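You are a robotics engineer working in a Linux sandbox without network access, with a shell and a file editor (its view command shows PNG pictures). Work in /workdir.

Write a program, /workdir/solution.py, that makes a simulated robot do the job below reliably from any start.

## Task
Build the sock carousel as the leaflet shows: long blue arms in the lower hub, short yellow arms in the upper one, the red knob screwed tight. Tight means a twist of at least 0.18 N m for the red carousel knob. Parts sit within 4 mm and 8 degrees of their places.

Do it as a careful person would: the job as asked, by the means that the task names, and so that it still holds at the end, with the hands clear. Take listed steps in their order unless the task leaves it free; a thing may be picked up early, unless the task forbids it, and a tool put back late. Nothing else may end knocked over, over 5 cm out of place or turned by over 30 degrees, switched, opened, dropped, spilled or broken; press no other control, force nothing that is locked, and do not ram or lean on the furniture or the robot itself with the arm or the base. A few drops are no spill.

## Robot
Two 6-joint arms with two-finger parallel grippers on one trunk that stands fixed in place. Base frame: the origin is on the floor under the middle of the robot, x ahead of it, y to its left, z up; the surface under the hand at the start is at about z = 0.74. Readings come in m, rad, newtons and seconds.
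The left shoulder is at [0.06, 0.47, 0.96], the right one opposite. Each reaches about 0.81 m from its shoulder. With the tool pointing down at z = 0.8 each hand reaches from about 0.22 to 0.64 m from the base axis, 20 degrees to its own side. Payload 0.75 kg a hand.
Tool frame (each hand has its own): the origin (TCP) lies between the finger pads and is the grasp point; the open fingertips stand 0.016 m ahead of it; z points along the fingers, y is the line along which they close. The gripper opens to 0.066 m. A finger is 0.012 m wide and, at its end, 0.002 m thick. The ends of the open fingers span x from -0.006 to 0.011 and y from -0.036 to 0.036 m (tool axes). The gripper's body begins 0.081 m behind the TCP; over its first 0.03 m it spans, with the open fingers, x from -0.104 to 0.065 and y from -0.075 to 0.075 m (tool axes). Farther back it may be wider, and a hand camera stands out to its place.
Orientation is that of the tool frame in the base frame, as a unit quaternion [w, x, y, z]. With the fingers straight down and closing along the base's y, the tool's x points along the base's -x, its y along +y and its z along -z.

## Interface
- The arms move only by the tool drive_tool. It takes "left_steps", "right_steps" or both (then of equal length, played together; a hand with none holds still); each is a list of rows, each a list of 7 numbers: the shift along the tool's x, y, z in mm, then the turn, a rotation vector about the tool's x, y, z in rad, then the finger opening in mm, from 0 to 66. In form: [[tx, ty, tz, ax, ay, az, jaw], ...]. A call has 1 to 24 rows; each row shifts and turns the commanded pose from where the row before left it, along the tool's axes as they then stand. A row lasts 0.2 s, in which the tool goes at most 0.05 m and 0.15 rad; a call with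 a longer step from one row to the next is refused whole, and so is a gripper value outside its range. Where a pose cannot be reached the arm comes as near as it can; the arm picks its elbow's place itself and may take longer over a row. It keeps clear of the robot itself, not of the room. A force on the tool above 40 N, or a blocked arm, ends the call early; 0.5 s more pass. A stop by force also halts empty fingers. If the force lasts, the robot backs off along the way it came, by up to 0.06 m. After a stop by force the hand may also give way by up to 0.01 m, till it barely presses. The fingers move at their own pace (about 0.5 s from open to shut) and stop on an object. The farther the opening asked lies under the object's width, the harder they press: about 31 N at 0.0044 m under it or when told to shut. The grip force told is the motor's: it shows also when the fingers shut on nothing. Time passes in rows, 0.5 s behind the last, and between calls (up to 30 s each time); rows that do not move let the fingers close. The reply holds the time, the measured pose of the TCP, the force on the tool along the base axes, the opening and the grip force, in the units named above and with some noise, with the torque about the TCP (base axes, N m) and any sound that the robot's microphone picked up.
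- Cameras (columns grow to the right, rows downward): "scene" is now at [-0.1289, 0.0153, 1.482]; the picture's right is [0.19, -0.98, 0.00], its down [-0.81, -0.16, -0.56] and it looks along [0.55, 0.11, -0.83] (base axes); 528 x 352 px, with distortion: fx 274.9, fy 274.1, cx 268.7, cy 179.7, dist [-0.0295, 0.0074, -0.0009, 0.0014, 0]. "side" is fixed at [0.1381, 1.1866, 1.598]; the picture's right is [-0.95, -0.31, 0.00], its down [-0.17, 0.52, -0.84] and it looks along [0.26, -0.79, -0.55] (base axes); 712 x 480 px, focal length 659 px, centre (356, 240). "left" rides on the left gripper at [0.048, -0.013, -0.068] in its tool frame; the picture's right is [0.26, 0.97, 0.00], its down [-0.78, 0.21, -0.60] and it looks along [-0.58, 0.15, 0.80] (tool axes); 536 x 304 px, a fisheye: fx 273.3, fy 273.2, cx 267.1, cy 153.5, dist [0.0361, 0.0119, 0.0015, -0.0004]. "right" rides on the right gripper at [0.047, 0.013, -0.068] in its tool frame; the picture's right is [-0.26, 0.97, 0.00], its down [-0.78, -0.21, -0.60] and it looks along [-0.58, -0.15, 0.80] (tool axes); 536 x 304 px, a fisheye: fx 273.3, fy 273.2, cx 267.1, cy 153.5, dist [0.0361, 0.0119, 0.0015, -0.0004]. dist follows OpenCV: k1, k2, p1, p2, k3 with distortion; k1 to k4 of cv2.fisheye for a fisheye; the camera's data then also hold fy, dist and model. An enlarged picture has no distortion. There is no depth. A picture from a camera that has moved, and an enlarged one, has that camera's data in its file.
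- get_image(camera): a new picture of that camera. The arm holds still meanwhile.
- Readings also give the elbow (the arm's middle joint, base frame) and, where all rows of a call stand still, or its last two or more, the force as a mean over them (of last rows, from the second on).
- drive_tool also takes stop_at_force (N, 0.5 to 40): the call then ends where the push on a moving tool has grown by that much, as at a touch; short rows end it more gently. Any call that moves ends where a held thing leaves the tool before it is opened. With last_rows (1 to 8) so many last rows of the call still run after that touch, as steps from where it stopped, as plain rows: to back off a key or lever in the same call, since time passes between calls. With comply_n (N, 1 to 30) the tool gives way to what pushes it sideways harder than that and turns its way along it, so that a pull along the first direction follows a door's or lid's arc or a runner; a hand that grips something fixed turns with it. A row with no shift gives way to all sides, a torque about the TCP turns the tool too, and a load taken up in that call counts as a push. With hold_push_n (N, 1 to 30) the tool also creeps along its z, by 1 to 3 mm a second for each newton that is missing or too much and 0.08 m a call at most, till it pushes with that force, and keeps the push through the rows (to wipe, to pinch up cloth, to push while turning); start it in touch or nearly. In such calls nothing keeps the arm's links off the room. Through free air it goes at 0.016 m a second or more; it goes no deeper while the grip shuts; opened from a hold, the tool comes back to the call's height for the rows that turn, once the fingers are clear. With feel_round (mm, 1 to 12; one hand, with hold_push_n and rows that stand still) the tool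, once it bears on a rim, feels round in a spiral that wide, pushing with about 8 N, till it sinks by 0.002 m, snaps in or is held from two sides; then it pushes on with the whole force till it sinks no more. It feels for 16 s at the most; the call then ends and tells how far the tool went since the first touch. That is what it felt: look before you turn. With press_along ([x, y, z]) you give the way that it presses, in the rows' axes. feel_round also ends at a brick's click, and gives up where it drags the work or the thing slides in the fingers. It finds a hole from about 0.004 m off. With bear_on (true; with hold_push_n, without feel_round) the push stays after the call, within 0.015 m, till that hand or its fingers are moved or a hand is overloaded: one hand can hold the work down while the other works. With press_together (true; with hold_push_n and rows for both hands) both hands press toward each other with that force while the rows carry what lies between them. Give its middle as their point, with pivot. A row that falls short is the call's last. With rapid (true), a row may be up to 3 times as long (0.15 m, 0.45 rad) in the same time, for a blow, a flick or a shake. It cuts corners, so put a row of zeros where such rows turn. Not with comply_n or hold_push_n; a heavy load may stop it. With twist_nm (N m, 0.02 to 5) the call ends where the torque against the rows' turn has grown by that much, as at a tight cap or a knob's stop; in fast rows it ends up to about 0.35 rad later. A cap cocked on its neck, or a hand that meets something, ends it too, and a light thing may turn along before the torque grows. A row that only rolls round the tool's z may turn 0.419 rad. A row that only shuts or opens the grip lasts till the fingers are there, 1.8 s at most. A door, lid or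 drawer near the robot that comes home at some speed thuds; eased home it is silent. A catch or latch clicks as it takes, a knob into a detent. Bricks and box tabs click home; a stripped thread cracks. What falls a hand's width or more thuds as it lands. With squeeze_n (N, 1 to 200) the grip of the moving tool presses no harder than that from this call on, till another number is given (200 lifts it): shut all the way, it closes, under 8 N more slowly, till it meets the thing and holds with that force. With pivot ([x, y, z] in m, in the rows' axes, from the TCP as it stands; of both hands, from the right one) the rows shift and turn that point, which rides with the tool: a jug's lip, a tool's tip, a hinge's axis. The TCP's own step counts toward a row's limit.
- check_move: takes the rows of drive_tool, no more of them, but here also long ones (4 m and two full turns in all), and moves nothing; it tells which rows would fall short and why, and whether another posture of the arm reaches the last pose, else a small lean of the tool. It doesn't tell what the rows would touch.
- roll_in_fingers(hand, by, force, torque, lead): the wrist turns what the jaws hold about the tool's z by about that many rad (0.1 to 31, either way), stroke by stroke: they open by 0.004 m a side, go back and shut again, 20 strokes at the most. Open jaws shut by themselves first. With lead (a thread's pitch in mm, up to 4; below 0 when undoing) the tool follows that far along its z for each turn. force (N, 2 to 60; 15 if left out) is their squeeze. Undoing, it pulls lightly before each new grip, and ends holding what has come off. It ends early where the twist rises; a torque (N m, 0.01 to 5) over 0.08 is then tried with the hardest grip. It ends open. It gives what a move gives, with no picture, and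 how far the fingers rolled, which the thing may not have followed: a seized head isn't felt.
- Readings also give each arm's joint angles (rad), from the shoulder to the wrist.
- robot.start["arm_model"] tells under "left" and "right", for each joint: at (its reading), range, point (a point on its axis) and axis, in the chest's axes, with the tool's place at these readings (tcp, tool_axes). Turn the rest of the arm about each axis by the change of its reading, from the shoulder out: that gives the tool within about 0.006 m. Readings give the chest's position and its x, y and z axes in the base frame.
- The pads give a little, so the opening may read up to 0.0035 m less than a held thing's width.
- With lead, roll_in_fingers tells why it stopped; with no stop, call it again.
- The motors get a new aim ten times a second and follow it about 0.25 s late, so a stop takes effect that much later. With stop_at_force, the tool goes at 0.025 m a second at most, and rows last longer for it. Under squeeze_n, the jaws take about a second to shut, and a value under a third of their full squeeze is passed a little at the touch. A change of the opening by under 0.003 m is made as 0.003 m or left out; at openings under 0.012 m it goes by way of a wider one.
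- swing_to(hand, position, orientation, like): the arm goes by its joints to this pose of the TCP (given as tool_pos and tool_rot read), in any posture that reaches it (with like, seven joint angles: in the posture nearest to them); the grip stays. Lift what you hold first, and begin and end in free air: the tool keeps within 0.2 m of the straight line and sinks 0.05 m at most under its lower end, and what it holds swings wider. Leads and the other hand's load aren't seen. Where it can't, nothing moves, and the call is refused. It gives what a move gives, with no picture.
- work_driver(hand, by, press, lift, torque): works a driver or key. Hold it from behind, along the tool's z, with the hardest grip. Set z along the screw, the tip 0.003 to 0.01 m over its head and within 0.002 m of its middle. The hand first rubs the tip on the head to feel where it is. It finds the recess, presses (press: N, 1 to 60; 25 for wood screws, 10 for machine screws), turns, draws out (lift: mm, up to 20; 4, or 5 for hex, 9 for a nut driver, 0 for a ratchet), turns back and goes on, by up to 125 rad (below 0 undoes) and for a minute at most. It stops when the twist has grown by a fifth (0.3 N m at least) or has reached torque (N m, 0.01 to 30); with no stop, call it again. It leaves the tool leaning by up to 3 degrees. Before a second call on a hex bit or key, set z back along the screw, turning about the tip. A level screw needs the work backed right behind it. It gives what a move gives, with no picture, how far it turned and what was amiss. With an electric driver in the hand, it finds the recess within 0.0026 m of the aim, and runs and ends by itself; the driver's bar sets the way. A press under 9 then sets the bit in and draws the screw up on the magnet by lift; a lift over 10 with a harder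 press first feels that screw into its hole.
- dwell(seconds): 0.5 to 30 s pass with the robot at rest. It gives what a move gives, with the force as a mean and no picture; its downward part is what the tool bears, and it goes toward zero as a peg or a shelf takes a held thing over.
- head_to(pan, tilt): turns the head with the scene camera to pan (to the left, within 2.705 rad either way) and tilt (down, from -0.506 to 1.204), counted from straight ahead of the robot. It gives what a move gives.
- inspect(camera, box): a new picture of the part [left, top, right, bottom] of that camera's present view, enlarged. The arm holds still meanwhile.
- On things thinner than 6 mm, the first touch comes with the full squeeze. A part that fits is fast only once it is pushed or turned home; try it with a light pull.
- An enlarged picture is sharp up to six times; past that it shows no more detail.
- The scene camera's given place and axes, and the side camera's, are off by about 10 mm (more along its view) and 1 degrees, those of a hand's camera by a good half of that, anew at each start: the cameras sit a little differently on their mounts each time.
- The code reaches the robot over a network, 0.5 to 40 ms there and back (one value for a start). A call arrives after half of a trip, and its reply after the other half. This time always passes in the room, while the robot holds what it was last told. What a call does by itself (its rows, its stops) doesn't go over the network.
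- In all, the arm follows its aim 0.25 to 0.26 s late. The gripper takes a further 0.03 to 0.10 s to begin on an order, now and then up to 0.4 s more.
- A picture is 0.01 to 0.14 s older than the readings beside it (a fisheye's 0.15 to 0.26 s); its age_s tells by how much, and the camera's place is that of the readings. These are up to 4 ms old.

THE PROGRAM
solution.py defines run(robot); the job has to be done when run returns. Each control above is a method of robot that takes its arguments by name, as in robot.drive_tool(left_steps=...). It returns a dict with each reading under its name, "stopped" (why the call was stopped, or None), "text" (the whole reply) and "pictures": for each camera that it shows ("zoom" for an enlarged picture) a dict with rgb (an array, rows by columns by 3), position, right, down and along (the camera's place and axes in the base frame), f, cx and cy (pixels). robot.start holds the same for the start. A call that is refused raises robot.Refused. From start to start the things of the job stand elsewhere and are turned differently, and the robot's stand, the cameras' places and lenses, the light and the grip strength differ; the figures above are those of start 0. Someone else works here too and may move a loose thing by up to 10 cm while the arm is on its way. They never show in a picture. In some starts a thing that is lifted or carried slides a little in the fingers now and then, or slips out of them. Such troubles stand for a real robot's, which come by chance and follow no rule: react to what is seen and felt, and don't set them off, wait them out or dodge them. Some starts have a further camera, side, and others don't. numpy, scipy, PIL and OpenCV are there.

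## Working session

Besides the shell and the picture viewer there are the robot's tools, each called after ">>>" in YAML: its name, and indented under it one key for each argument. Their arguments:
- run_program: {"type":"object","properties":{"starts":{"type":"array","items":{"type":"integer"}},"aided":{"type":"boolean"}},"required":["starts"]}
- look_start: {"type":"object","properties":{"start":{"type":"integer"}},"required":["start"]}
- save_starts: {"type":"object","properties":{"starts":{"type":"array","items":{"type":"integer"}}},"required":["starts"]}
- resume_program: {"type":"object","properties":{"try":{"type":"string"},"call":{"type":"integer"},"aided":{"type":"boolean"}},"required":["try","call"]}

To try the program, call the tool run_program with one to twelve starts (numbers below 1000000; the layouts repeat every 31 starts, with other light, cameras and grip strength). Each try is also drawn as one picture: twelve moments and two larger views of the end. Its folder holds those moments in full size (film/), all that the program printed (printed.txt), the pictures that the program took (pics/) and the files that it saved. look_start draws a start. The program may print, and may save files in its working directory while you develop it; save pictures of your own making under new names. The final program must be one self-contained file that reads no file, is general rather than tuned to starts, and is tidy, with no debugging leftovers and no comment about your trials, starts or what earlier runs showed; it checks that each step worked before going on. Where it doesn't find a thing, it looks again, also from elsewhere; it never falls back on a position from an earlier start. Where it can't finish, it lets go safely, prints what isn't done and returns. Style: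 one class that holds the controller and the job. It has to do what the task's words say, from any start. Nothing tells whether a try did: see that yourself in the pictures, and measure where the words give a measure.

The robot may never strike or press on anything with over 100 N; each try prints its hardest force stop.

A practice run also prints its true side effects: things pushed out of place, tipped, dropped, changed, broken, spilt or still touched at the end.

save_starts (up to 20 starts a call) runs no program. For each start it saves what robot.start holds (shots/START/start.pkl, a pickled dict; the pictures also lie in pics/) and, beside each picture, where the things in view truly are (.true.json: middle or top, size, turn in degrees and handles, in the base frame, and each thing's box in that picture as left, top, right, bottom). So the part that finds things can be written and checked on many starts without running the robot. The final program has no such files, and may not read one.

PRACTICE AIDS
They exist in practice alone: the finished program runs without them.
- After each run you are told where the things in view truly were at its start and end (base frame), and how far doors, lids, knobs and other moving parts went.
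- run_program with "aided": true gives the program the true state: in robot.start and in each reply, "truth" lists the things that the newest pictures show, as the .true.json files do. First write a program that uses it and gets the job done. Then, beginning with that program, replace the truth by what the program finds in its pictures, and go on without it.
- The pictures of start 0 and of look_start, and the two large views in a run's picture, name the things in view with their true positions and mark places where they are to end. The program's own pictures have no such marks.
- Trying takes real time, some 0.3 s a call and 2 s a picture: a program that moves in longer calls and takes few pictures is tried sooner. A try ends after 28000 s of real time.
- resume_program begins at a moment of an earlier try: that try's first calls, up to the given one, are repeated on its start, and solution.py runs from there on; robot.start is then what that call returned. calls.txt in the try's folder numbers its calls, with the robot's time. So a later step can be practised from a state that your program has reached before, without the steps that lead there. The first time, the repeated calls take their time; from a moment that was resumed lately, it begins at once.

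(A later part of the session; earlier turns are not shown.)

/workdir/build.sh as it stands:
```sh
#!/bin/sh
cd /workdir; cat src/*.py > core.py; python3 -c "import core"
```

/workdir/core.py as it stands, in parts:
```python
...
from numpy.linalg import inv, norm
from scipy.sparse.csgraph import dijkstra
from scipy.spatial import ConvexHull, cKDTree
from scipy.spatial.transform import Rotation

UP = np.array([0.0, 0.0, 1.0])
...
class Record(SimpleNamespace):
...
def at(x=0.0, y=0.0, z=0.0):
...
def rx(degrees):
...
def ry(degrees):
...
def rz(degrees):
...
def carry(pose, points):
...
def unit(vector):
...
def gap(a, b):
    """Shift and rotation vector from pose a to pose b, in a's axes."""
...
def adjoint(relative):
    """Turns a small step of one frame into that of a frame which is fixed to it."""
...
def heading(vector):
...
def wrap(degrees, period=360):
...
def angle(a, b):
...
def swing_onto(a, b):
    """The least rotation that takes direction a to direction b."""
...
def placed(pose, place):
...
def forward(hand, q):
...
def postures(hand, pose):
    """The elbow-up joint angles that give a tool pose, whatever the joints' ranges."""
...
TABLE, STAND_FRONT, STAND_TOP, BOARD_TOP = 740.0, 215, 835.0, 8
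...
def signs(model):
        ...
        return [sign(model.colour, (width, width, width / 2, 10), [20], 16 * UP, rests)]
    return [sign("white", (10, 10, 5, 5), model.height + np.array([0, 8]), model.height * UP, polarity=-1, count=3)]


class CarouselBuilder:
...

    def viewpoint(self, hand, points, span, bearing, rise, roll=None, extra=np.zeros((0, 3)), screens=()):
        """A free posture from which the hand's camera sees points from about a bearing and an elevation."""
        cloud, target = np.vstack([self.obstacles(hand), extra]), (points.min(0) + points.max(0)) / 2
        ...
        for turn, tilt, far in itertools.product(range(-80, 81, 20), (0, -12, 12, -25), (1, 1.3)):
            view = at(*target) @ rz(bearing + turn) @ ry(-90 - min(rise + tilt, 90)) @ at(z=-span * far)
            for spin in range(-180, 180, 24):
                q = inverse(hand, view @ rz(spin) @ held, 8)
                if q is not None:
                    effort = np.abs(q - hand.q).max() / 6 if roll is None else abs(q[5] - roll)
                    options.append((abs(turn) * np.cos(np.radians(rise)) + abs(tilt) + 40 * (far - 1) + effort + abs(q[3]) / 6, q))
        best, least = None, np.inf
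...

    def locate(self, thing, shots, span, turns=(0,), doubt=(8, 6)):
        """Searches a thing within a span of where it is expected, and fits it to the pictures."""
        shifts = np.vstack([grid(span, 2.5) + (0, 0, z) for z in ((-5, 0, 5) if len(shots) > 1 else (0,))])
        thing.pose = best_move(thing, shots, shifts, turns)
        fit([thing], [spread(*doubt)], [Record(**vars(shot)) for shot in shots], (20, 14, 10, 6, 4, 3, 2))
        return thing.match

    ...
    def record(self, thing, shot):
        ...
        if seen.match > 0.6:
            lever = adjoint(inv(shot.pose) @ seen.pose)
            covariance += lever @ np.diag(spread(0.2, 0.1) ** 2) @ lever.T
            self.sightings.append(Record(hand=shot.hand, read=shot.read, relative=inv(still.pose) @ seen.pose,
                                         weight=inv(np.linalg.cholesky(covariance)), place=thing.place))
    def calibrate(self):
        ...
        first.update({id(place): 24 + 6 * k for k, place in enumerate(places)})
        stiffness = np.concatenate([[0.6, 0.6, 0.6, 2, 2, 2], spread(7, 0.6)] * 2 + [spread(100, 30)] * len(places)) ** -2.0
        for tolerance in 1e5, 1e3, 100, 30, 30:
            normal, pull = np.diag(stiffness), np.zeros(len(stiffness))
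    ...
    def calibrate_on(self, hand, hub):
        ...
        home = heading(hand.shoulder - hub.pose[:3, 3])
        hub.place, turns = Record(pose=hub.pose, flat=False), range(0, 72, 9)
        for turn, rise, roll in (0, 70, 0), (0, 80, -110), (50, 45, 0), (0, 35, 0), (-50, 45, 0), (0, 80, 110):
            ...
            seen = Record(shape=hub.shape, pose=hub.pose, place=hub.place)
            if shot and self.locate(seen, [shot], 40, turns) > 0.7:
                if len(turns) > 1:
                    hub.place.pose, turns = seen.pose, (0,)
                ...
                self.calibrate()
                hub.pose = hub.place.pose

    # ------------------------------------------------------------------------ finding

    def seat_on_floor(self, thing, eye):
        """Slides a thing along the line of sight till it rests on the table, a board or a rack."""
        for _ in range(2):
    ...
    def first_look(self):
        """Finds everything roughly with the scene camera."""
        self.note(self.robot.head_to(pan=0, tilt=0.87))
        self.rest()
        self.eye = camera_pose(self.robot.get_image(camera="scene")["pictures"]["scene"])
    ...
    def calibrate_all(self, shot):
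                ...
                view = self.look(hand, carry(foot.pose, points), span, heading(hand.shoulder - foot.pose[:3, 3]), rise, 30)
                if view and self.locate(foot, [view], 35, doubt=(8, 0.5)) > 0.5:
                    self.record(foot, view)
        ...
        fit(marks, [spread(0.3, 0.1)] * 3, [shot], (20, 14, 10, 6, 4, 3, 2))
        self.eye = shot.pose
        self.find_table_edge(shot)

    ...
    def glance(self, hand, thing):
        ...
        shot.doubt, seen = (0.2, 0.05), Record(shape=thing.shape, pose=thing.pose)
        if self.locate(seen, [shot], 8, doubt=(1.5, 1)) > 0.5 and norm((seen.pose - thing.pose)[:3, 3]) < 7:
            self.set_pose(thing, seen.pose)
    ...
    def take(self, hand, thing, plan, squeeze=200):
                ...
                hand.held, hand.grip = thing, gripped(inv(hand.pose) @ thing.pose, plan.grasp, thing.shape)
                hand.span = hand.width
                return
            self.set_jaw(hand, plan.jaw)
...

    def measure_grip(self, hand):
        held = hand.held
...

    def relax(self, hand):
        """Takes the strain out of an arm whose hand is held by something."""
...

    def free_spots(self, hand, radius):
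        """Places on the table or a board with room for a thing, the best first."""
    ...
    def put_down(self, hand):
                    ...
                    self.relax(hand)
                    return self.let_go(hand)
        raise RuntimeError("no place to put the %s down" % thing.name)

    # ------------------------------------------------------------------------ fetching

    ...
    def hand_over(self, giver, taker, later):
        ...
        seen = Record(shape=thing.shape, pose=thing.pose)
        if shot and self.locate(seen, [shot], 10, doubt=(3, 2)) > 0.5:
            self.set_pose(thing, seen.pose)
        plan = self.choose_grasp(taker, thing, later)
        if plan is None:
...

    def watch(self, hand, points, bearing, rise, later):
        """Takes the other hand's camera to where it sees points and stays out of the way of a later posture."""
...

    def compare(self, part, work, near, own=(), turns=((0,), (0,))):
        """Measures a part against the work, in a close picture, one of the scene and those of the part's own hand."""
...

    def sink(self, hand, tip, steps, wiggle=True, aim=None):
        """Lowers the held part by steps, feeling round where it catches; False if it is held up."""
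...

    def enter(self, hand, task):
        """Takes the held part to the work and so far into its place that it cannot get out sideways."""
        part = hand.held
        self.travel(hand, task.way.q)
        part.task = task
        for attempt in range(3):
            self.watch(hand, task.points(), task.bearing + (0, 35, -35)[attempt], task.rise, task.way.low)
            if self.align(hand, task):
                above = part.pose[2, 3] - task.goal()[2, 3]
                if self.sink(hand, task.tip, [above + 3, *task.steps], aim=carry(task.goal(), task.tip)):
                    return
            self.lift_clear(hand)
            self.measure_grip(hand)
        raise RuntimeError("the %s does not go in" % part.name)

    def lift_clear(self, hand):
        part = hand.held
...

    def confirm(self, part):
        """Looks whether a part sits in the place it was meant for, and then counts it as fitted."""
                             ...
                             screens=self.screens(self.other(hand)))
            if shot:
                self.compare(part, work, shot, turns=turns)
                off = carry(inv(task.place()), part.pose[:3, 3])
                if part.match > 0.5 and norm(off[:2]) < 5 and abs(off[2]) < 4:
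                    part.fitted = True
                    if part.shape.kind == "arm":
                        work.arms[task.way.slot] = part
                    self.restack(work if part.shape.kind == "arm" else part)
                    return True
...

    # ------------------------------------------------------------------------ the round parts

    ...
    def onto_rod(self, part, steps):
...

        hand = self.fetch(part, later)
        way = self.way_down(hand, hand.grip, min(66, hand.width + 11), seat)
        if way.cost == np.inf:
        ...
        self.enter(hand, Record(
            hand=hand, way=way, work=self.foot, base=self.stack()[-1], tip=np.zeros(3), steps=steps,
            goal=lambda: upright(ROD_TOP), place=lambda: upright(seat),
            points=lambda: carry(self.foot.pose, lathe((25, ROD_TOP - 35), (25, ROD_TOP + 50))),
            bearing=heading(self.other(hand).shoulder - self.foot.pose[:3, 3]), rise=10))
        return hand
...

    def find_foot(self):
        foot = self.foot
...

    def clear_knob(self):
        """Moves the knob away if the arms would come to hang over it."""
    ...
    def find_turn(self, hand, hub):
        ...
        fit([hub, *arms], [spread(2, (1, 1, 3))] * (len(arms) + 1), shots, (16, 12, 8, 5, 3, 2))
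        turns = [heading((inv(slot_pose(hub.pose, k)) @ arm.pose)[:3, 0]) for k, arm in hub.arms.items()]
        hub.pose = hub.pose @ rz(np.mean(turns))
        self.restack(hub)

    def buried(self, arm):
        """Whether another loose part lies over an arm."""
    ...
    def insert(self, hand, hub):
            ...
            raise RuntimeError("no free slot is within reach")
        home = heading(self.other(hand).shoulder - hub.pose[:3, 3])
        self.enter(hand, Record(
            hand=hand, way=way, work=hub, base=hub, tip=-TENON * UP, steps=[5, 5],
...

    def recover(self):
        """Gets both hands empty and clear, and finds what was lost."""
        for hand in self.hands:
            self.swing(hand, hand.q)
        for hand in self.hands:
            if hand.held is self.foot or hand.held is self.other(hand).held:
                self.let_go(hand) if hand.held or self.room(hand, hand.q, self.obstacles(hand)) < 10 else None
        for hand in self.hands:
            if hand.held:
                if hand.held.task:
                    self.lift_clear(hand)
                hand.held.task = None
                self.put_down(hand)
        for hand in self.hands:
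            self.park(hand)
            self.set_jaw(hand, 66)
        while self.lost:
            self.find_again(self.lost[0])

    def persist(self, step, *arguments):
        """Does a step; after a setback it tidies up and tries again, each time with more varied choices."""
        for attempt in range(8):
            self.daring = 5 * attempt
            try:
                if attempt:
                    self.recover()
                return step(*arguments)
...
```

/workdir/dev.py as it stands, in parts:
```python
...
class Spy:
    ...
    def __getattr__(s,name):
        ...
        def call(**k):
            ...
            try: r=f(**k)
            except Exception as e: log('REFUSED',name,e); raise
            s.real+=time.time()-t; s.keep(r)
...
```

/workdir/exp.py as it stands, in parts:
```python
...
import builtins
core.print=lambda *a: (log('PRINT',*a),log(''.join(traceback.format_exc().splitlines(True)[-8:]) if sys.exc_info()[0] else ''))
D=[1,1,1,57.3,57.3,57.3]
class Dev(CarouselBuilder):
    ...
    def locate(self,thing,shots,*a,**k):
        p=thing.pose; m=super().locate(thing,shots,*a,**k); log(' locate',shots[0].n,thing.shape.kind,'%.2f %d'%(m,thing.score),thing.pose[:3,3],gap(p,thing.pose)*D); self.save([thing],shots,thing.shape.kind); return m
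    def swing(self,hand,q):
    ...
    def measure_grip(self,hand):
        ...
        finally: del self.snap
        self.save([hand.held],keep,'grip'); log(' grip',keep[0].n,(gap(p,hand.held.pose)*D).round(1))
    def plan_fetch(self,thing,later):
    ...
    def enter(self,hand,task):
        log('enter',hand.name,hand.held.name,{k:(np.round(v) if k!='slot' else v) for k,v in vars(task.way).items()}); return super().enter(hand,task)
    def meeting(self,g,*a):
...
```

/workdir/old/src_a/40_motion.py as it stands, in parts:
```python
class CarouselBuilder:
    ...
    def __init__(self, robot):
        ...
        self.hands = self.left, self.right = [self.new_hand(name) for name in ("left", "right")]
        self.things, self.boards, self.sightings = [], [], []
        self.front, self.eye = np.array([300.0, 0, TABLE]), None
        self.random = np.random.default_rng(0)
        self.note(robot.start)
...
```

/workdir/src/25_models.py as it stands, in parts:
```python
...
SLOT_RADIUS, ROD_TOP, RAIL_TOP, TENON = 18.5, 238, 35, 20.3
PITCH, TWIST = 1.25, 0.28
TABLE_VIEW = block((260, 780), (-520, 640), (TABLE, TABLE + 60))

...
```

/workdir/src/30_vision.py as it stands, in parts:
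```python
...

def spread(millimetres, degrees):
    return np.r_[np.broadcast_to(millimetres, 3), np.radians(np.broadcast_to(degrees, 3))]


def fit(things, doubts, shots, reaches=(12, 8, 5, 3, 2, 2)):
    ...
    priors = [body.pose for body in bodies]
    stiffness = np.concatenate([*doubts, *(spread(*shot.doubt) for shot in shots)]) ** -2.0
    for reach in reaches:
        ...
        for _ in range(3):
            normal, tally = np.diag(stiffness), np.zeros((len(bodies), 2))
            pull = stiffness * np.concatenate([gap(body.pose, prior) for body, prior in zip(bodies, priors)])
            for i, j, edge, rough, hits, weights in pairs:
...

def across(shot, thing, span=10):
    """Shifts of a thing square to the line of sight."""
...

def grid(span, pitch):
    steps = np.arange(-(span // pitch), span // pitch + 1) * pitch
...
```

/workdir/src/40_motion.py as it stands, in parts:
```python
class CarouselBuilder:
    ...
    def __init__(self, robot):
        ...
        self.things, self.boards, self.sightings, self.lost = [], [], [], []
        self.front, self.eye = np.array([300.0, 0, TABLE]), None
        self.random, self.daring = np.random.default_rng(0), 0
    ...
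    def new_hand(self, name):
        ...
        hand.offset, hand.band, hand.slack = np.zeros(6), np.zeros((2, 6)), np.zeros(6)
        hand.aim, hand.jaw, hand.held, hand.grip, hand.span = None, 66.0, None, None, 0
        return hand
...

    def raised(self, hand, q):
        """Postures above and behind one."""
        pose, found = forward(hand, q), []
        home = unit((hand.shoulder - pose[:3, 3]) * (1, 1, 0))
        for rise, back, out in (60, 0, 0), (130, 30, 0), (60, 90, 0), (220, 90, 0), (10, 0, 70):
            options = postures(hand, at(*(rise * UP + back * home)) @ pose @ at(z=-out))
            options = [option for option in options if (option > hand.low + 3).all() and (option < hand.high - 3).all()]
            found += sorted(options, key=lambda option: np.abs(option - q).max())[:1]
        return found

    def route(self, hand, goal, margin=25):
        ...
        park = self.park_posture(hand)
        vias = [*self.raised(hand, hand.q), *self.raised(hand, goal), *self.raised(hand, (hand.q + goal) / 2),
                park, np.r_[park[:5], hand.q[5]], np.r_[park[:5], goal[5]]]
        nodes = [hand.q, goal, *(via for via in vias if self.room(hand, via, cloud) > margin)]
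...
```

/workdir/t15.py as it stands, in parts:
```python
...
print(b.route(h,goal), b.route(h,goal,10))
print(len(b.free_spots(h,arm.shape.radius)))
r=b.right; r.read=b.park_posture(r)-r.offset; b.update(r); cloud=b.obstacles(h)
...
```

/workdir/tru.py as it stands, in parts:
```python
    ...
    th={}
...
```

```bash
cd /workdir; cat ed.py; cp -r src old/src_021; cat > e1.py <<'EOF'
from ed import *
sub("from scipy.sparse.csgraph import dijkstra\nfrom scipy.spatial import ConvexHull, cKDTree\n","from scipy.linalg import block_diag\nfrom scipy.sparse.csgraph import dijkstra\nfrom scipy.spatial import ConvexHull, cKDTree\nfrom scipy.spatial.distance import cdist\n")
sub('''def spread(millimetres, degrees):
    return np.r_[np.broadcast_to(millimetres, 3), np.radians(np.broadcast_to(degrees, 3))]
''','''def spread(millimetres, degrees, relative=np.eye(4)):
    """The covariance of a pose, from its doubts along the axes of a frame in which it is the relative pose."""
    lever = adjoint(relative) * np.r_[np.broadcast_to(millimetres, 3), np.radians(np.broadcast_to(degrees, 3))]
    return lever @ lever.T
''')
sub("stiffness = np.concatenate([*doubts, *(spread(*shot.doubt) for shot in shots)]) ** -2.0","stiffness = inv(block_diag(*doubts, *(spread(*shot.doubt) for shot in shots)))")
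sub('''normal, tally = np.diag(stiffness), np.zeros((len(bodies), 2))
            pull = stiffness * np''','''normal, tally = stiffness.copy(), np.zeros((len(bodies), 2))
            pull = stiffness @ np''')
sub('''            lever = adjoint(inv(shot.pose) @ seen.pose)
            covariance += lever @ np.diag(spread(0.2, 0.1) ** 2) @ lever.T
''','''            covariance += spread(0.2, 0.1, inv(shot.pose) @ seen.pose)
''')
sub('''        stiffness = np.concatenate([[0.6, 0.6, 0.6, 2, 2, 2], spread(7, 0.6)] * 2 + [spread(100, 30)] * len(places)) ** -2.0
''','''        doubts = [np.diag([0.6, 0.6, 0.6, 2, 2, 2]) ** 2, spread(7, 0.6)] * 2 + [spread(100, 30)] * len(places)
        stiffness = 1 / np.diag(block_diag(*doubts))
''')
cut("def across(","def grid(",'''def across(shot, thing, span):
    """Shifts of a thing square to the line of sight."""
    return grid(span, 1.5) @ swing_onto(UP, carry(thing.pose, thing.shape.middle) - shot.pose[:3, 3])[:3, :3].T


def register(things, options, shots, span=12, tie=0.1):
    """Gives things that set of poses, and the cameras those shifts, with which they fit the pictures best.

    The things but the first may lie off their poses, at a cost for each mm.
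    """
    results = []
    for poses in options:
        trial = [Record(shape=thing.shape, pose=pose) for thing, pose in zip(things, poses)]
        total, moves = -0.02 * norm(gap(things[0].pose, poses[0])[3:]), []
        for shot in shots:
            shifts = across(shot, trial[0], span)
            first, *rest = [slide(one, [shot], shifts, 2, [other for other in trial if other is not one]) for one in trial]
            costs = tie * cdist(shifts, shifts)
            scores = first + sum((score - costs).max(1) for score in rest) - 0.003 * norm(shifts, axis=1)
            total, moves = total + scores.max(), moves + [shifts[scores.argmax()]]
        results.append((total, poses, moves))
    _, poses, moves = max(results, key=lambda result: result[0])
    for thing, pose in zip(things, poses):
        thing.pose = pose
    for shot, move in zip(shots, moves):
        shot.pose = at(*-move) @ shot.pose


''')
# routes
sub('''    def raised(self, hand, q):
        """Postures above and behind one."""
        pose, found = forward(hand, q), []
        home = unit((hand.shoulder - pose[:3, 3]) * (1, 1, 0))
        for rise, back, out in (60, 0, 0), (130, 30, 0), (60, 90, 0), (220, 90, 0), (10, 0, 70):
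            options = postures(hand, at(*(rise * UP + back * home)) @ pose @ at(z=-out))
            options = [option for option in options if (option > hand.low + 3).all() and (option < hand.high - 3).all()]
            found += sorted(options, key=lambda option: np.abs(option - q).max())[:1]
        return found
''','''    def shifted(self, hand, q, shifts):
        """The postures next to one in which the tool is shifted, as far as there are any."""
        found = []
        for shift in shifts:
            options = postures(hand, at(*shift) @ forward(hand, q))
            options = [option for option in options if (option > hand.low + 3).all() and (option < hand.high - 3).all()]
            found += sorted(options, key=lambda option: np.abs(option - q).max())[:1]
        return found

    def ways_out(self, hand, q, cloud):
        """Postures above and behind one, and to the side that has most room."""
        pose = forward(hand, q)
        home = unit((hand.shoulder - pose[:3, 3]) * (1, 1, 0))
        shifts = [rise * UP + back * home for rise, back in ((60, 0), (130, 30), (60, 90), (220, 90))]
        aside = sorted(self.shifted(hand, q, ring(40, 15, 12)), key=lambda via: -self.room(hand, (q + via) / 2, cloud))
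        return self.shifted(hand, q, [*shifts, 10 * UP - 70 * pose[:3, 2]]) + aside[:1]
''')
sub('''vias = [*self.raised(hand, hand.q), *self.raised(hand, goal), *self.raised(hand, (hand.q + goal) / 2),
                park, np.r_[park[:5], hand.q[5]], np.r_[park[:5], goal[5]]]''','''vias = [via for q in (hand.q, goal, (hand.q + goal) / 2) for via in self.ways_out(hand, q, cloud)]
        vias += [park, np.r_[park[:5], hand.q[5]], np.r_[park[:5], goal[5]]]''')
# viewpoints
sub("roll=None, extra=np.zeros((0, 3)), screens=()):\n        \"\"\"A free posture from which the hand's camera sees points from about a bearing and an elevation.\"\"\"",
    "roll=None, extra=np.zeros((0, 3)), screens=(), unlike=()):\n        \"\"\"A free posture from which the hand's camera sees points from about a bearing and an elevation.\"\"\"")
sub('''at(z=-span * far)
            for spin''','''at(z=-span * far)
            cost = abs(turn) * np.cos(np.radians(rise)) + abs(tilt) + 40 * (far - 1)
            cost += sum(4 * max(55 - angle(view[:3, 2], target - shot.pose[:3, 3]), 0) for shot in unlike)
            for spin''')
sub("options.append((abs(turn) * np.cos(np.radians(rise)) + abs(tilt) + 40 * (far - 1) + effort + abs(q[3]) / 6, q))","options.append((cost + effort + abs(q[3]) / 6, q))")
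sub('''    def locate(self, thing, shots, span, turns=(0,), doubt=(8, 6)):
        """Searches a thing within a span of where it is expected, and fits it to the pictures."""
        shifts = np.vstack([grid(span, 2.5) + (0, 0, z) for z in ((-5, 0, 5) if len(shots) > 1 else (0,))])
        thing.pose = best_move(thing, shots, shifts, turns)
        fit([thing], [spread(*doubt)], [Record(**vars(shot)) for shot in shots], (20, 14, 10, 6, 4, 3, 2))
        return thing.match''','''    def locate(self, thing, shot, span, turns=(0,), doubt=(8, 6)):
        """Searches a thing within a span of where it is expected, and fits it to a picture."""
        thing.pose = best_move(thing, [shot], grid(span, 2.5), turns)
        fit([thing], [spread(*doubt, placed(thing.pose, 0))], [Record(**vars(shot))], (20, 14, 10, 6, 4, 3, 2))
        return thing.match''')
sub("self.locate(seen, [shot], 40, turns)","self.locate(seen, shot, 40, turns)")
sub("self.locate(foot, [view], 35","self.locate(foot, view, 35")
# calibration check
cut('''        hub.place, turns = Record(''','''                if len(turns) > 1:''','''        hub.place, turns, misses = Record(pose=hub.pose, flat=False), range(0, 72, 9), 0
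        for turn, rise, roll in (0, 70, 0), (0, 80, -110), (50, 45, 0), (0, 35, 0), (-50, 45, 0), (0, 80, 110):
            shot = self.look(hand, carry(hub.pose, hub.shape.key), 130, home + turn, rise, 15 + 3 * len(turns), roll=roll)
            seen = Record(shape=hub.shape, pose=hub.pose, place=hub.place)
            if shot and self.locate(seen, shot, 40, turns) > 0.7:
''')
sub('''                hub.pose = hub.place.pose
''','''                hub.pose = hub.place.pose
            elif shot:
                misses += 1
                if misses > 1:
                    raise RuntimeError("the %s is no longer in its place" % hub.name)
''')
sub('''        self.eye = shot.pose
''','''        if min(mark.match for mark in marks) < 0.5 - self.daring / 50:
            raise RuntimeError("the hands' cameras and the scene camera disagree")
        self.eye = shot.pose
''')
sub('''        self.note(self.robot.head_to(pan=0, tilt=0.87))
''','''        self.things, self.boards, self.sightings = [], [], []
        self.note(self.robot.head_to(pan=self.daring * self.random.normal() / 200, tilt=0.87))
''')
# grips
sub("if self.locate(seen, [shot], 8, doubt=(1.5, 1)) > 0.5 and","if self.locate(seen, shot, 8, doubt=((2, 2, 0.03), (0.03, 0.03, 1))) > 0.5 and")
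sub("hand.span = hand.width\n","hand.span, hand.grasp = hand.width, plan.grasp\n")
sub("hand.aim, hand.jaw, hand.held, hand.grip, hand.span = None, 66.0, None, None, 0","hand.aim, hand.jaw, hand.held, hand.grip, hand.grasp, hand.span = None, 66.0, None, None, None, 0")
cut("    def measure_grip(","    def relax(",'''    def pivots(self, hand):
        """The poses that a held thing takes if it turns between the pads, and the doubt that the pads leave."""
        grip = gripped(hand.grip, hand.grasp, hand.held.shape)
        pads = at(2, 0, 8)
        poses = [hand.pose @ pads @ ry(turn) @ inv(pads) @ grip for turn in (0, -3, 3, -6, 6, -10, 10, -15, 15, -21, 21)]
        return poses, spread((2, 0.03, 2), (0.1, 3, 0.1), inv(pads) @ grip)

    def measure_grip(self, hand):
        """Looks how a round part lies in the fingers; an arm shows too little of itself for that."""
        held = hand.held
        if held.shape.kind != "arm":
            shot = self.snap(hand, carry(held.pose, held.shape.key))
            shot.doubt, seen = (0.05, 0.02), Record(shape=held.shape, pose=held.pose)
            fit([seen], [spread(2, 2)], [shot], (24, 18, 12, 8, 5, 3, 2))
            if seen.match > 0.5:
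                self.set_pose(held, seen.pose)

''')
cut("    def free_spots(","    # ------------------------------------------------------------------------ fetching",'''    def free_spots(self, hand, thing):
        """Poses in which a thing would rest freely on the table or a board, the best first."""
        spots = block(self.front[0] + np.arange(50, 330, 20), np.arange(-540, 541, 20), (0,))
        reach = norm((spots - hand.shoulder)[:, :2], axis=1)
        merits = (np.minimum(norm((spots - self.foot.pose[:3, 3])[:, :2], axis=1), 280) / 2
                  + np.minimum(spots[:, 0] - self.front[0], 110) / 2 - np.abs(reach - 400) / 4)
        spots, merits = spots[reach < 600], merits[reach < 600]
        taken = self.obstacles(hand, other=self.park_posture(self.other(hand)))
        tree, found = cKDTree(taken[(taken[:, 2] > TABLE + BOARD_TOP + 7) & (taken[:, 2] < TABLE + 250), :2]), []
        for roll, bearing in itertools.product((0, 90, -90, 180), range(0, 360, 30)):
            rest = rz(bearing) @ rx(roll) @ at(*-thing.shape.middle)
            if (rest @ inv(hand.grip))[2, 2] < 0.05:
                points = (spots[:, None] + carry(rest, thing.shape.key[::3]) * (1.1, 1.1, 1)).reshape(-1, 3)
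                room = tree.query(points[:, :2], distance_upper_bound=45)[0].reshape(len(spots), -1).min(1)
                levels = (self.floor(points) + 100 * (points[:, 0] < self.front[0] + 25)).reshape(len(spots), -1)
                rest = at(z=-carry(rest, thing.shape.corners)[:, 2].min()) @ rest
                found += [(merits[k] + min(room[k], 45) - 200 * (roll != 0), at(*spots[k, :2], levels[k, 0]) @ rest)
                          for k in np.flatnonzero((room > 10) & (np.ptp(levels, axis=1) == 0))]
        return [pose for _, pose in sorted(found, key=lambda option: -option[0])]

    def put_down(self, hand):
        """Sets what a hand holds on a free spot."""
        thing, cloud = hand.held, self.obstacles(hand, other=self.park_posture(self.other(hand)))
        for pose in self.free_spots(hand, thing)[::1 + self.daring // 5]:
            q = self.fine(hand, pose @ inv(hand.grip))
            if q is not None and strain(q) < 20 + self.daring and self.clearance(hand, q, cloud, hand.width, None, 8) > 0.5:
                room, above = self.sweep(hand, q, at(z=50) @ forward(hand, q), cloud, min(66, hand.width + 11))
                if room > 2:
                    self.travel(hand, above)
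                    self.glide(hand, at(z=12) @ forward(hand, q))
                    self.sink(hand, thing.shape.middle, [5, 4, 3, 3], False)
                    self.relax(hand)
                    thing.pose = pose
                    return self.let_go(hand)
        raise RuntimeError("no place to put the %s down" % thing.name)

''')
sub('''        if shot and self.locate(seen, [shot], 10, doubt=(3, 2)) > 0.5:
            self.set_pose(thing, seen.pose)
''','''        if shot:
            poses, doubt = self.pivots(giver)
            believed, shot.doubt = shot.pose, (2, 0.1)
            register([seen], [[pose] for pose in poses], [shot])
            fit([seen], [doubt], [shot], (10, 7, 5, 3, 2))
            if seen.match > 0.5:
                self.set_pose(thing, believed @ inv(shot.pose) @ seen.pose)
''')
# placing
cut("    def watch(","    def sink(",'''    def built(self, *but):
        return screens_of([thing for thing in self.things if thing.fitted and thing not in but])

    def watch(self, hand, task, side, unlike):
        """Takes the other hand's camera to where it sees a task from a new side, out of the working hand's way."""
        viewer = self.other(hand)
        bearing = heading(viewer.shoulder - task.work.pose[:3, 3]) + 35 * side + self.daring * self.random.normal()
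        self.set_jaw(viewer, 66)
        for span in 190, 300:
            q = self.viewpoint(viewer, task.points(), span, bearing, task.rise, extra=self.arm_points(hand, task.way.low),
                               screens=self.screens(hand) + self.built(task.work), unlike=unlike)
            if q is not None:
                return self.travel(viewer, q)
        raise RuntimeError("no place from which to watch")

    def view(self, hand, task):
        shot = self.snap(self.other(hand), task.points())
        shot.doubt, shot.screens = (3, 0.3), shot.screens + self.built(task.work)
        return shot

    def observe(self, hand, task, shots, steady=False):
        """Measures the held part against the work, which may be taken as steady; False if one does not show."""
        part, work = (Record(shape=thing.shape, pose=thing.pose) for thing in (hand.held, task.work))
        poses, doubt = self.pivots(hand)
        register([part, work], [[pose, work.pose] for pose in poses], shots, 14, 0.02)
        shifts = block(*[np.arange(-12, 13, 2)] * 3) if len(shots) > 1 else across(shots[0], work, 12)
        upright = task.work is self.foot
        work.pose = best_move(work, shots, shifts, (0,) if upright or steady else range(-36, 36, 6), [part])
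        fit([part, work], [doubt, spread(4, 0.1 if upright else (1, 1, 4))], shots, (12, 8, 5, 3, 2, 2))
        if min(part.match, work.match) < 0.45:
            return False
        common = at(*(task.work.pose - work.pose)[:3, 3] * steady)
        self.set_pose(hand.held, common @ part.pose)
        task.work.pose = common @ work.pose
        self.restack(task.work)
        return True

    def align(self, hand, task, side):
        """Brings the tip of the held part to just above its goal, as seen from two sides."""
        part, shots = hand.held, []
        for _ in range(4):
            self.watch(hand, task, side, shots)
            side = -side
            if not self.observe(hand, task, shots + [self.view(hand, task)]):
                shots = []
                continue
            turn = np.degrees(norm(gap(part.pose, task.goal())[3:]))
            if shots and turn < 3:
                for height in 6, 4, 3, 2.2, 1.5:
                    miss = self.creep(hand, carry(hand.grip, task.tip), carry(task.goal(), task.tip) + height * UP)
                    if height < 5 and norm(miss[:2]) < 0.6:
                        break
                return True
            if turn > 1:
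                self.glide(hand, at(z=20) @ task.goal() @ inv(hand.grip), 4)
            self.creep(hand, carry(hand.grip, task.tip), carry(task.goal(), task.tip) + 11 * UP)
            shots = [self.view(hand, task)]
        return False

    def depth(self, hand, task):
        """Looks how far the held part has gone into its place."""
        if not self.observe(hand, task, [self.view(hand, task)], True):
            return -np.inf
        return (carry(task.goal(), task.tip) - carry(hand.held.pose, task.tip))[2]

''')
cut("    def enter(","    def lift_clear(",'''    def enter(self, hand, task):
        """Takes the held part to the work and so far into its place that it cannot get out sideways."""
        part = hand.held
        self.travel(hand, task.way.q)
        part.task = task
        for side in 1, -1, 1:
            if self.align(hand, task, side * task.side) and task.start(part.pose[2, 3] - task.goal()[2, 3]):
                return
            self.lift_clear(hand)
            self.measure_grip(hand)
        raise RuntimeError("the %s does not go in" % part.name)

''')
cut("    def confirm(","    # ------------------------------------------------------------------------ the round parts",'''    def height_of(self, part, task, shot):
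        """How far above its place a picture shows a part, or None; brings the turn of a hub up to date."""
        base, place, arm = task.base, task.place(), part.shape.kind == "arm"
        turns = range(-8, 9, 4) if arm else range(-36, 36, 6) if part.shape.kind == "hub" else (0,)
        spins = [base.pose @ rz(turn) @ inv(base.pose) for turn in turns]
        pair = seen, below = Record(shape=part.shape, pose=place), Record(shape=base.shape, pose=base.pose)
        shot.doubt, shot.screens = (3, 0.3), shot.screens + self.built(base)
        register(pair, [[at(z=z) @ spin @ place, spin @ base.pose if arm else base.pose]
                        for spin in spins for z in (0, 5, 10)], [shot])
        fit(pair, [spread((0.1, 0.1, 3), (1, 1, 3)), spread(0.05, (0.2, 0.2, 3))], [shot], (10, 7, 5, 3, 2))
        if min(seen.match, below.match + 0.15) < 0.5:
            return None
        part.pose = placed(seen.pose, place[:3, 3])
        base.pose = placed(below.pose, base.pose[:3, 3])
        return (seen.pose - place)[2, 3] - (below.pose - base.pose)[2, 3]

    def confirm(self, part):
        """Looks whether a part sits in the place it was meant for, and then counts it as fitted."""
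        task, part.task = part.task, None
        base, viewer, place = task.base, self.other(task.hand), task.place()
        points = np.vstack([carry(place, part.shape.key), carry(base.pose, base.shape.key)])
        points = points[points[:, 2] < place[2, 3] + part.shape.height + 1]
        for hand, rise in (viewer, 28), (task.hand, 35), (viewer, 50):
            if hand.jaw < 66:
                self.set_jaw(hand, 66)
            shot = self.look(hand, points, 220, heading(hand.shoulder - base.pose[:3, 3]), rise,
                             screens=self.screens(self.other(hand)) + self.built(base))
            height = shot and self.height_of(part, task, shot)
            if height is not None and abs(height) < 3:
                part.fitted = True
                if part.shape.kind == "arm":
                    base.arms[task.way.slot] = part
                self.restack(base)
                return True
        return False

''')
sub('''        hand = self.fetch(part, later)
        way = self.way_down''','''        def start(above):
            return self.sink(hand, np.zeros(3), [above + 3, *steps], aim=upright(ROD_TOP)[:3, 3])

        hand = self.fetch(part, later)
        way = self.way_down''')
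sub('''tip=np.zeros(3), steps=steps,''','''tip=np.zeros(3), start=start, side=1, rise=10,''')
sub(''' ROD_TOP + 50))),
            bearing=heading(self.other(hand).shoulder - self.foot.pose[:3, 3]), rise=10))''',''' ROD_TOP + 50)))))''')
cut('''        home = heading(self.other(hand).shoulder - hub.pose[:3, 3])
        self.enter(''','''        self.let_go(hand)
        if not self.confirm(arm)''','''
        def start(above):
            self.sink(hand, task.tip, [above + 2, 4], False, carry(task.goal(), task.tip))
            return self.depth(hand, task) > 3

        home = heading(self.other(hand).shoulder - hub.pose[:3, 3])
        task = Record(
            hand=hand, way=way, work=hub, base=hub, tip=-TENON * UP, start=start, rise=25,
            side=np.sign(wrap(way.heading - home, 180)) or 1,
            goal=lambda: slot_pose(hub.pose, way.slot) @ at(0.6, 0, TENON), place=lambda: slot_pose(hub.pose, way.slot),
            points=lambda: np.vstack([carry(hub.pose, hub.shape.key[::4]),
                                      carry(arm.pose, np.vstack([block((-6, 6), (-4, 4), (-20, -10, 10)), (70, 0, 5)]))]))
        self.enter(hand, task)
        for _ in range(3):
            rest = TENON + 2 - (carry(task.goal(), task.tip) - carry(arm.pose, task.tip))[2]
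            count = int(rest / 5) + 1
            self.sink(hand, task.tip, [rest / count] * count, rest < 12 or self.daring > 0)
            if self.depth(hand, task) > TENON - 2:
                break
        else:
            raise RuntimeError("the %s does not go down" % arm.name)
        self.relax(hand)
''')
cut("    def find_foot(","    def clear_knob(",'''    def find_foot(self, least=0):
        """Looks with the scene camera whether the foot stands more than a least distance off its place."""
        foot = self.foot
        shot = self.overview(carry(foot.pose, foot.shape.key), 25)
        shot.screens = shot.screens + self.built(foot)
        seen = Record(shape=foot.shape, pose=at(*foot.pose[:2, 3], TABLE))
        if self.locate(seen, shot, 25, doubt=((8, 8, 1), 0.1)) < 0.45:
            loose = [thing for thing in self.things if not thing.fitted]
            known, self.things = self.things, loose
            seen = self.search("foot", [self.overview(TABLE_VIEW)], self.area(0))
            self.things = known
        if seen.match > 0.4 and norm((seen.pose - foot.pose)[:3, 3]) > least:
            foot.pose = seen.pose
            self.restack(foot)

''')
cut("        turns = [heading((inv(slot_pose","    def buried(",'''        turns = [heading((inv(slot_pose(hub.pose, k)) @ arm.pose)[:3, 0]) for k, arm in hub.arms.items()]
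        hub.pose = placed(hub.pose @ rz(np.mean(turns)), first[:3, 3])
        self.restack(hub)

''')
cut("    def recover(","    def persist(",'''    def recover(self):
        """Gets both hands empty and clear, and finds what was lost or has moved."""
        for hand in self.hands:
            self.swing(hand, hand.q)
        for hand in self.hands:
            shared = hand.held and hand.held in (self.foot, self.other(hand).held)
            if shared or not hand.held and self.room(hand, hand.q, self.obstacles(hand)) < 10:
                self.let_go(hand)
        for hand in self.hands:
            if hand.held:
                if hand.held.task:
                    self.lift_clear(hand)
                hand.held.task = None
                self.put_down(hand)
        for hand in self.hands:
            self.park(hand)
            self.set_jaw(hand, 66)
        if self.foot and self.foot.fitted:
            self.find_foot(7)
            for hub in self.stack():
                if hub.arms:
                    self.find_turn(self.left, hub)
        while self.lost:
            self.find_again(self.lost[0])

''')
sub("self.front, self.eye = np.array([300.0, 0, TABLE]), None","self.front, self.eye, self.foot = np.array([300.0, 0, TABLE]), None, None")
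sub("for attempt in range(8):","for attempt in range(ATTEMPTS):")
sub("PITCH, TWIST = 1.25, 0.28\n","PITCH, TWIST, ATTEMPTS = 1.25, 0.28, 8\n")
EOF
python3 e1.py && ./build.sh; grep -n "locate(" src/*.py
```

```text
import glob
def find(old):
    hits=[p for p in sorted(glob.glob('/workdir/src/*.py')) if old in open(p).read()]
    assert len(hits)==1,(hits,old[:70]); return hits[0]
def sub(old,new):
    p=find(old); s=open(p).read(); assert s.count(old)==1,('many',old[:70]); open(p,'w').write(s.replace(old,new))
def cut(start,end,new):
    p=find(start); s=open(p).read(); i=s.index(start); j=s.index(end,i) if end else len(s); open(p,'w').write(s[:i]+new+s[j:])
src/50_looking.py:77:    def locate(self, thing, shot, span, turns=(0,), doubt=(8, 6)):
src/55_calibrating.py:57:            if shot and self.locate(seen, shot, 40, turns) > 0.7:
src/60_finding.py:80:                if view and self.locate(foot, view, 35, doubt=(8, 0.5)) > 0.5:
src/70_handling.py:69:        if self.locate(seen, shot, 8, doubt=((2, 2, 0.03), (0.03, 0.03, 1))) > 0.5 and norm((seen.pose - thing.pose)[:3, 3]) < 7:
src/75_placing.py:272:        if self.locate(seen, shot, 25, doubt=((8, 8, 1), 0.1)) < 0.45:
```

```bash
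cd /workdir; cat > e2.py <<'EOF'
from ed import *
cut('''        register([part, work], [[pose, work.pose] for pose in poses], shots, 14, 0.02)''','''        self.restack(task.work)
        return True''','''        register([part, work], [[pose, work.pose] for pose in poses], shots, 14, 0.1 if steady else 0.02)
        upright = task.work is self.foot
        if not steady:
            shifts = block(*[np.arange(-12, 13, 2)] * 3) if len(shots) > 1 else across(shots[0], work, 12)
            work.pose = best_move(work, shots, shifts, (0,) if upright else (0, -4, 4, -9, 9), [part])
        fit([part, work], [doubt, spread(0.05 if steady else 4, 0.1 if upright else (1, 1, 4))], shots, (12, 8, 5, 3, 2, 2))
        if min(part.match, work.match) < 0.45:
            return False
        self.set_pose(hand.held, part.pose)
        task.work.pose = work.pose
''')
sub("                    thing.pose = pose\n                    return self.let_go","                    return self.let_go")
s=open('exp.py').read()
i=s.index("    def compare("); j=s.index("    def measure_grip(")
s=s[:i]+'''    def spy_fit(self,f,*a,**k):
        old=core.fit; seen=[]
        def g(things,d,shots,*b): r=old(things,d,shots,*b); seen.append((things,shots)); return r
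        core.fit=g
        try: return f(*a,**k),seen[-1]
        finally: core.fit=old
    def observe(self,hand,task,shots,steady=False):
        p,w=hand.held.pose,task.work.pose; c=[s.pose for s in shots]
        r,((part,work),_)=self.spy_fit(super().observe,hand,task,shots,steady); self.save([part,work],shots,'obs')
        log(' observe',[s.n for s in shots],r,'%.2f %.2f'%(part.match,work.match),'part',(gap(p,part.pose)*D).round(1),'work',(work.pose[:3,3]-w[:3,3]).round(1),np.degrees(gap(w,work.pose)[3:]).round(1),'cam',*[(s.pose-a)[:3,3].round(1) for s,a in zip(shots,c)],'sep %.0f'%angle(shots[0].pose[:3,3]-w[:3,3]-(238*UP if task.work is self.foot else 0),shots[-1].pose[:3,3]-w[:3,3]-(238*UP if task.work is self.foot else 0)),'tip',(carry(inv(task.goal()),carry(part.pose,task.tip))-task.tip).round(1)); return r
    def height_of(self,part,task,shot):
        c=shot.pose; r,(pair,_)=self.spy_fit(super().height_of,part,task,shot); self.save(pair,[shot],'conf'); log(' height',shot.n,part.name,r and round(r,1),np.array([t.match for t in pair]),'cam',(shot.pose-c)[:3,3].round(1)); return r
    def confirm(self,part):
        r=super().confirm(part); log('confirm',part.name,r); return r
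'''+s[j:]
s=s.replace("m=super().locate(thing,shots,*a,**k); log(' locate',shots[0].n","m=super().locate(thing,shots,*a,**k); shots=[shots]; log(' locate',shots[0].n")
s=s.replace("        self.save([hand.held],keep,'grip'); log","        if keep: self.save([hand.held],keep,'grip'); log")
s=s.replace("{k:(np.round(v) if k!='slot' else v) for k,v in vars(task.way).items()}","' '.join('%s=%s'%(k,np.round(v)) for k,v in vars(task.way).items())")
s=s.replace("core.print=lambda *a: (log('PRINT',*a),log(''.join(traceback.format_exc().splitlines(True)[-8:]) if sys.exc_info()[0] else ''))","core.print=lambda *a: log('PRINT',*a,[f.name for f in traceback.extract_tb(sys.exc_info()[2]) if f.filename.endswith('core.py')][1:] if sys.exc_info()[0] else '')\ncore.ATTEMPTS=4")
open('exp.py','w').write(s)
s=open('dev.py').read()
s=s.replace("except Exception as e: log('REFUSED',name,e); raise","except Exception as e: log(' refused',name,str(e)[:150]); raise")
open('dev.py','w').write(s)
EOF
python3 e2.py && ./build.sh; cat > brief.sh <<'EOF'
#!/bin/sh
for d in "$@"; do echo == $d $(grep CHECKPOINT $d/log.txt | tail -1); grep -E "^(PRINT|FAILED|DONE|STOP|TEXT|confirm.*False|STEP)|^[A-Za-z]*Error" $d/log.txt | awk '/^STEP/{s=$2;next}{print s": "$0}' | cut -c1-${W:-170} | head -${N:-12}; done
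EOF
python3 - <<'EOF'
import re
s=open('/workdir/t15.py').read()
s=s[:s.index("print(len(b.free_spots")]+'''
r=b.right; r.read=b.park_posture(r)-r.offset; b.update(r); cloud=b.obstacles(h); h.grasp=g
t=time.time(); print(b.route(h,goal),time.time()-t)
t=time.time(); sp=b.free_spots(h,arm); print(len(sp),time.time()-t,[p[:3,3].round() for p in sp[:5]])
'''
open('/workdir/t15.py','w').write(s)
EOF
python3 t15.py | tail -2
```

```text
None 2.500549077987671
1561 0.0785524845123291 [array([427., 470., 771.]), array([485., 370., 771.]), array([427., 450., 771.]), array([486., 429., 771.]), array([485., 350., 771.])]
```

```bash
cd /workdir; cat >> t15.py <<'EOF'
for v in b.ways_out(h,goal,cloud): print(v.round(),(forward(h,v)-forward(h,goal))[:3,3].round(),b.passable(h,goal,v,cloud,25),b.passable(h,goal,v,cloud,10),[round(b.room(h,goal+(v-goal)*s,cloud)) for s in np.linspace(0,1,6)])
EOF
python3 t15.py | tail -6
```

```text
[-57.  58.  22. -12.  92.  67.] [-0. -0. 60.] False False [8, 9, 9, 9, 9, 8]
[-57.  52.  20. -12. 100.  66.] [-15.  26. 130.] False False [8, 7, 5, 5, 18, 40]
[-56.  34.  65. -12.  75.  72.] [-44.  79.  60.] False False [8, 5, 6, 12, 26, 44]
[-56.  41.  21. -13. 110.  64.] [-44.  79. 220.] False False [8, 4, 13, 43, 60, 60]
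[-56.  56.  23. -12.  94.  69.] [ 7. 15. 78.] False False [8, 6, 3, -1, -4, -4]
[-61.  57.  34. -11.  82.  65.] [-35. -20.  15.] True True [8, 16, 23, 30, 37, 44]
```

```bash
cd /workdir; python3 - <<'EOF'
from ed import *
sub('''        aside = sorted(self.shifted(hand, q, ring(40, 15, 12)), key=lambda via: -self.room(hand, (q + via) / 2, cloud))
        return self.shifted(hand, q, [*shifts, 10 * UP - 70 * pose[:3, 2]]) + aside[:1]
''','''        aside = max(self.shifted(hand, q, ring(40, 15, 12)), default=q, key=lambda via: self.room(hand, (q + via) / 2, cloud))
        return [*self.shifted(hand, q, [*shifts, 10 * UP - 70 * pose[:3, 2]]), aside, *self.shifted(hand, aside, shifts[1:2])]
''')
sub('"""Postures above and behind one, and to the side that has most room."""','"""Postures above and behind one, and beside it where there is most room."""')
EOF
./build.sh; python3 t15.py | tail -9 | head -2; cat solution.py
```

```text
None None
None 2.58402943611145
import sys; sys.path.insert(0,'/workdir')
from exp import *
def run(robot): go(robot)
```

```bash
cd /workdir; cat >> t15.py <<'EOF'
print('----')
A=b.ways_out(h,h.q,cloud)+b.ways_out(h,(h.q+goal)/2,cloud)+[b.park_posture(h)]; B=b.ways_out(h,goal,cloud)
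print([round(b.room(h,v,cloud)) for v in A],[round(b.room(h,v,cloud)) for v in B])
for v in B[-2:]: print(v.round(),[int(b.passable(h,a,v,cloud,25)) for a in A])
print(b.passable(h,B[-1],B[-2],cloud,25), b.passable(h,B[-2],goal,cloud,25))
EOF
python3 t15.py | tail -4
```

```text
[60, 52, 60, 60, 60, 38, 32, 44, 60, 60, 60, 49, 60, 60, 60] [8, 40, 44, 60, -4, 44]
[-56.  56.  23. -12.  94.  69.] [0, 0, 0, 0, 0, 0, 0, 0, 0, 0, 0, 0, 0, 0, 0]
[-61.  57.  34. -11.  82.  65.] [0, 0, 0, 0, 0, 0, 0, 0, 0, 0, 0, 0, 0, 0, 0]
False True
```

```bash
cd /workdir; python3 - <<'EOF'
from ed import *
sub('''        aside = max(self.shifted(hand, q, ring(40, 15, 12)), default=q, key=lambda via: self.room(hand, (q + via) / 2, cloud))
        return [*self.shifted(hand, q, [*shifts, 10 * UP - 70 * pose[:3, 2]]), aside, *self.shifted(hand, aside, shifts[1:2])]
''','''        found = self.shifted(hand, q, [*shifts, 10 * UP - 70 * pose[:3, 2]])
        if self.room(hand, q, cloud) < 25:
            aside = max(self.shifted(hand, q, ring(40, 15, 12)), default=q, key=lambda via: self.room(hand, (q + via) / 2, cloud))
            found += [aside, *self.shifted(hand, aside, shifts[1:])]
        return found
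''')
EOF
./build.sh; python3 t15.py | grep -A1 "^None None" | tail -1
```

```text
[array([ 3.1 , 52.88, 37.61, -5.59, 77.46, 32.77]), array([-26.46,  38.02,  36.35,  -8.72,  95.94,  48.9 ]), array([-56.22,  41.18,  20.85, -12.72, 110.44,  64.16]), array([-61.14,  33.09,  62.72, -11.59,  76.41,  66.46]), array([-57.,  57.,  36., -12.,  80.,  70.])] 2.1309680938720703
```

```bash
cd /workdir; python3 - <<'EOF'
import tru,cv2,numpy as np
for s in range(31):
    for t in tru.things(s):
        if t['tilt']>10 and 'arm' not in t['name']: print(s,t['name'],t['centre'],t['yaw'],t['tilt'])
im=cv2.imread('shots/18/pics/000_scene.png'); cv2.imwrite('v/a.png',cv2.resize(im,None,fx=2.2,fy=2.2,interpolation=cv2.INTER_CUBIC))
EOF
```

```text
3 blue hub [0.443, 0.526, 0.758] -95.0 12
4 teal hub cover [0.417, -0.341, 0.756] -50.0 24
5 blue hub [0.399, 0.357, 0.758] -98.0 12
6 blue hub [0.421, 0.262, 0.758] -8.0 13
8 teal hub cover [0.417, -0.353, 0.756] 161.0 25
12 blue hub [0.418, 0.49, 0.758] -40.0 12
18 white carousel post [0.45, 0.506, 0.751] 9.0 90
25 yellow hub [0.426, -0.223, 0.759] 14.0 16
27 blue hub [0.574, 0.521, 0.757] 82.0 11
```

View /workdir/v/a.png

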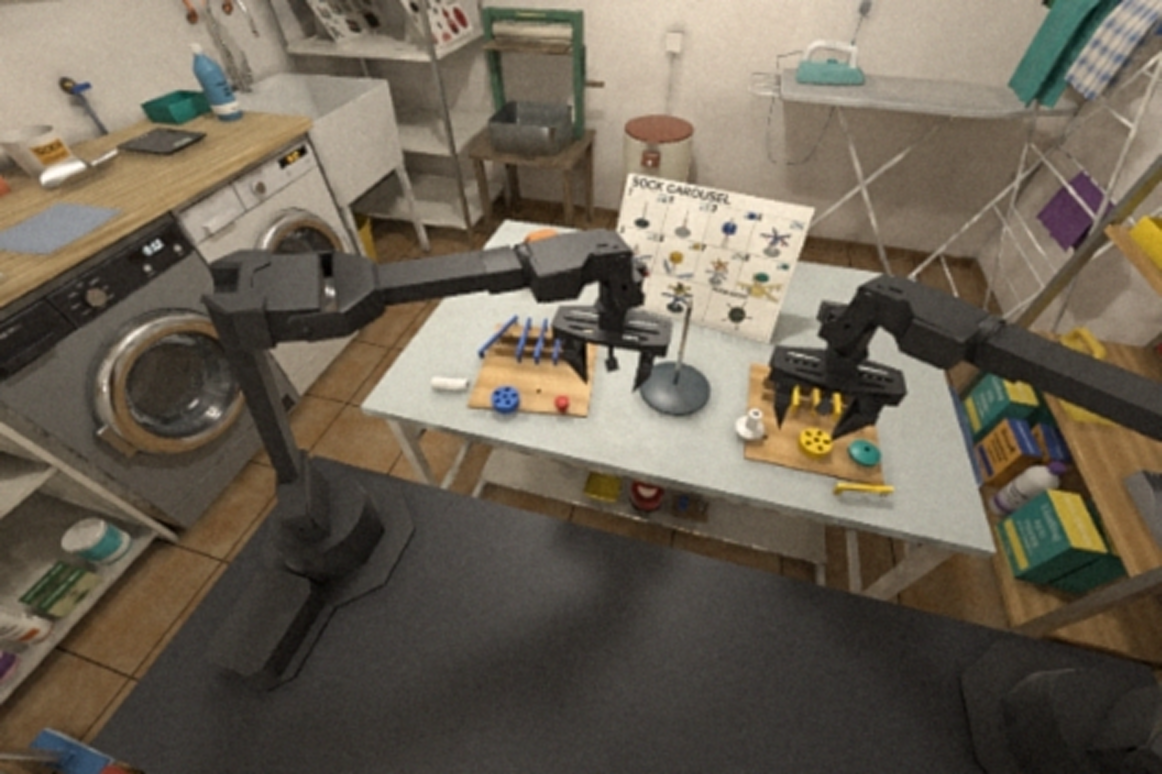

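```bash
cd /workdir; python3 - <<'EOF'
from ed import *
sub('''    return [sign("white", (10, 10, 5, 5), model.height + np.array([0, 8]), model.height * UP, polarity=-1, count=3)]
''','''    standing = sign("white", (10, 10, 5, 5), model.height + np.array([0, 8]), model.height * UP, polarity=-1, count=3)
    lying = sign("light", (75, 22, 0, 10), [12, 20], model.middle, [ry(-90)], range(-90, 90, 10), count=4)
    return [standing, lying] if model.kind == "post" else [standing]
''')
EOF
./build.sh
```

```text
(no output)
```

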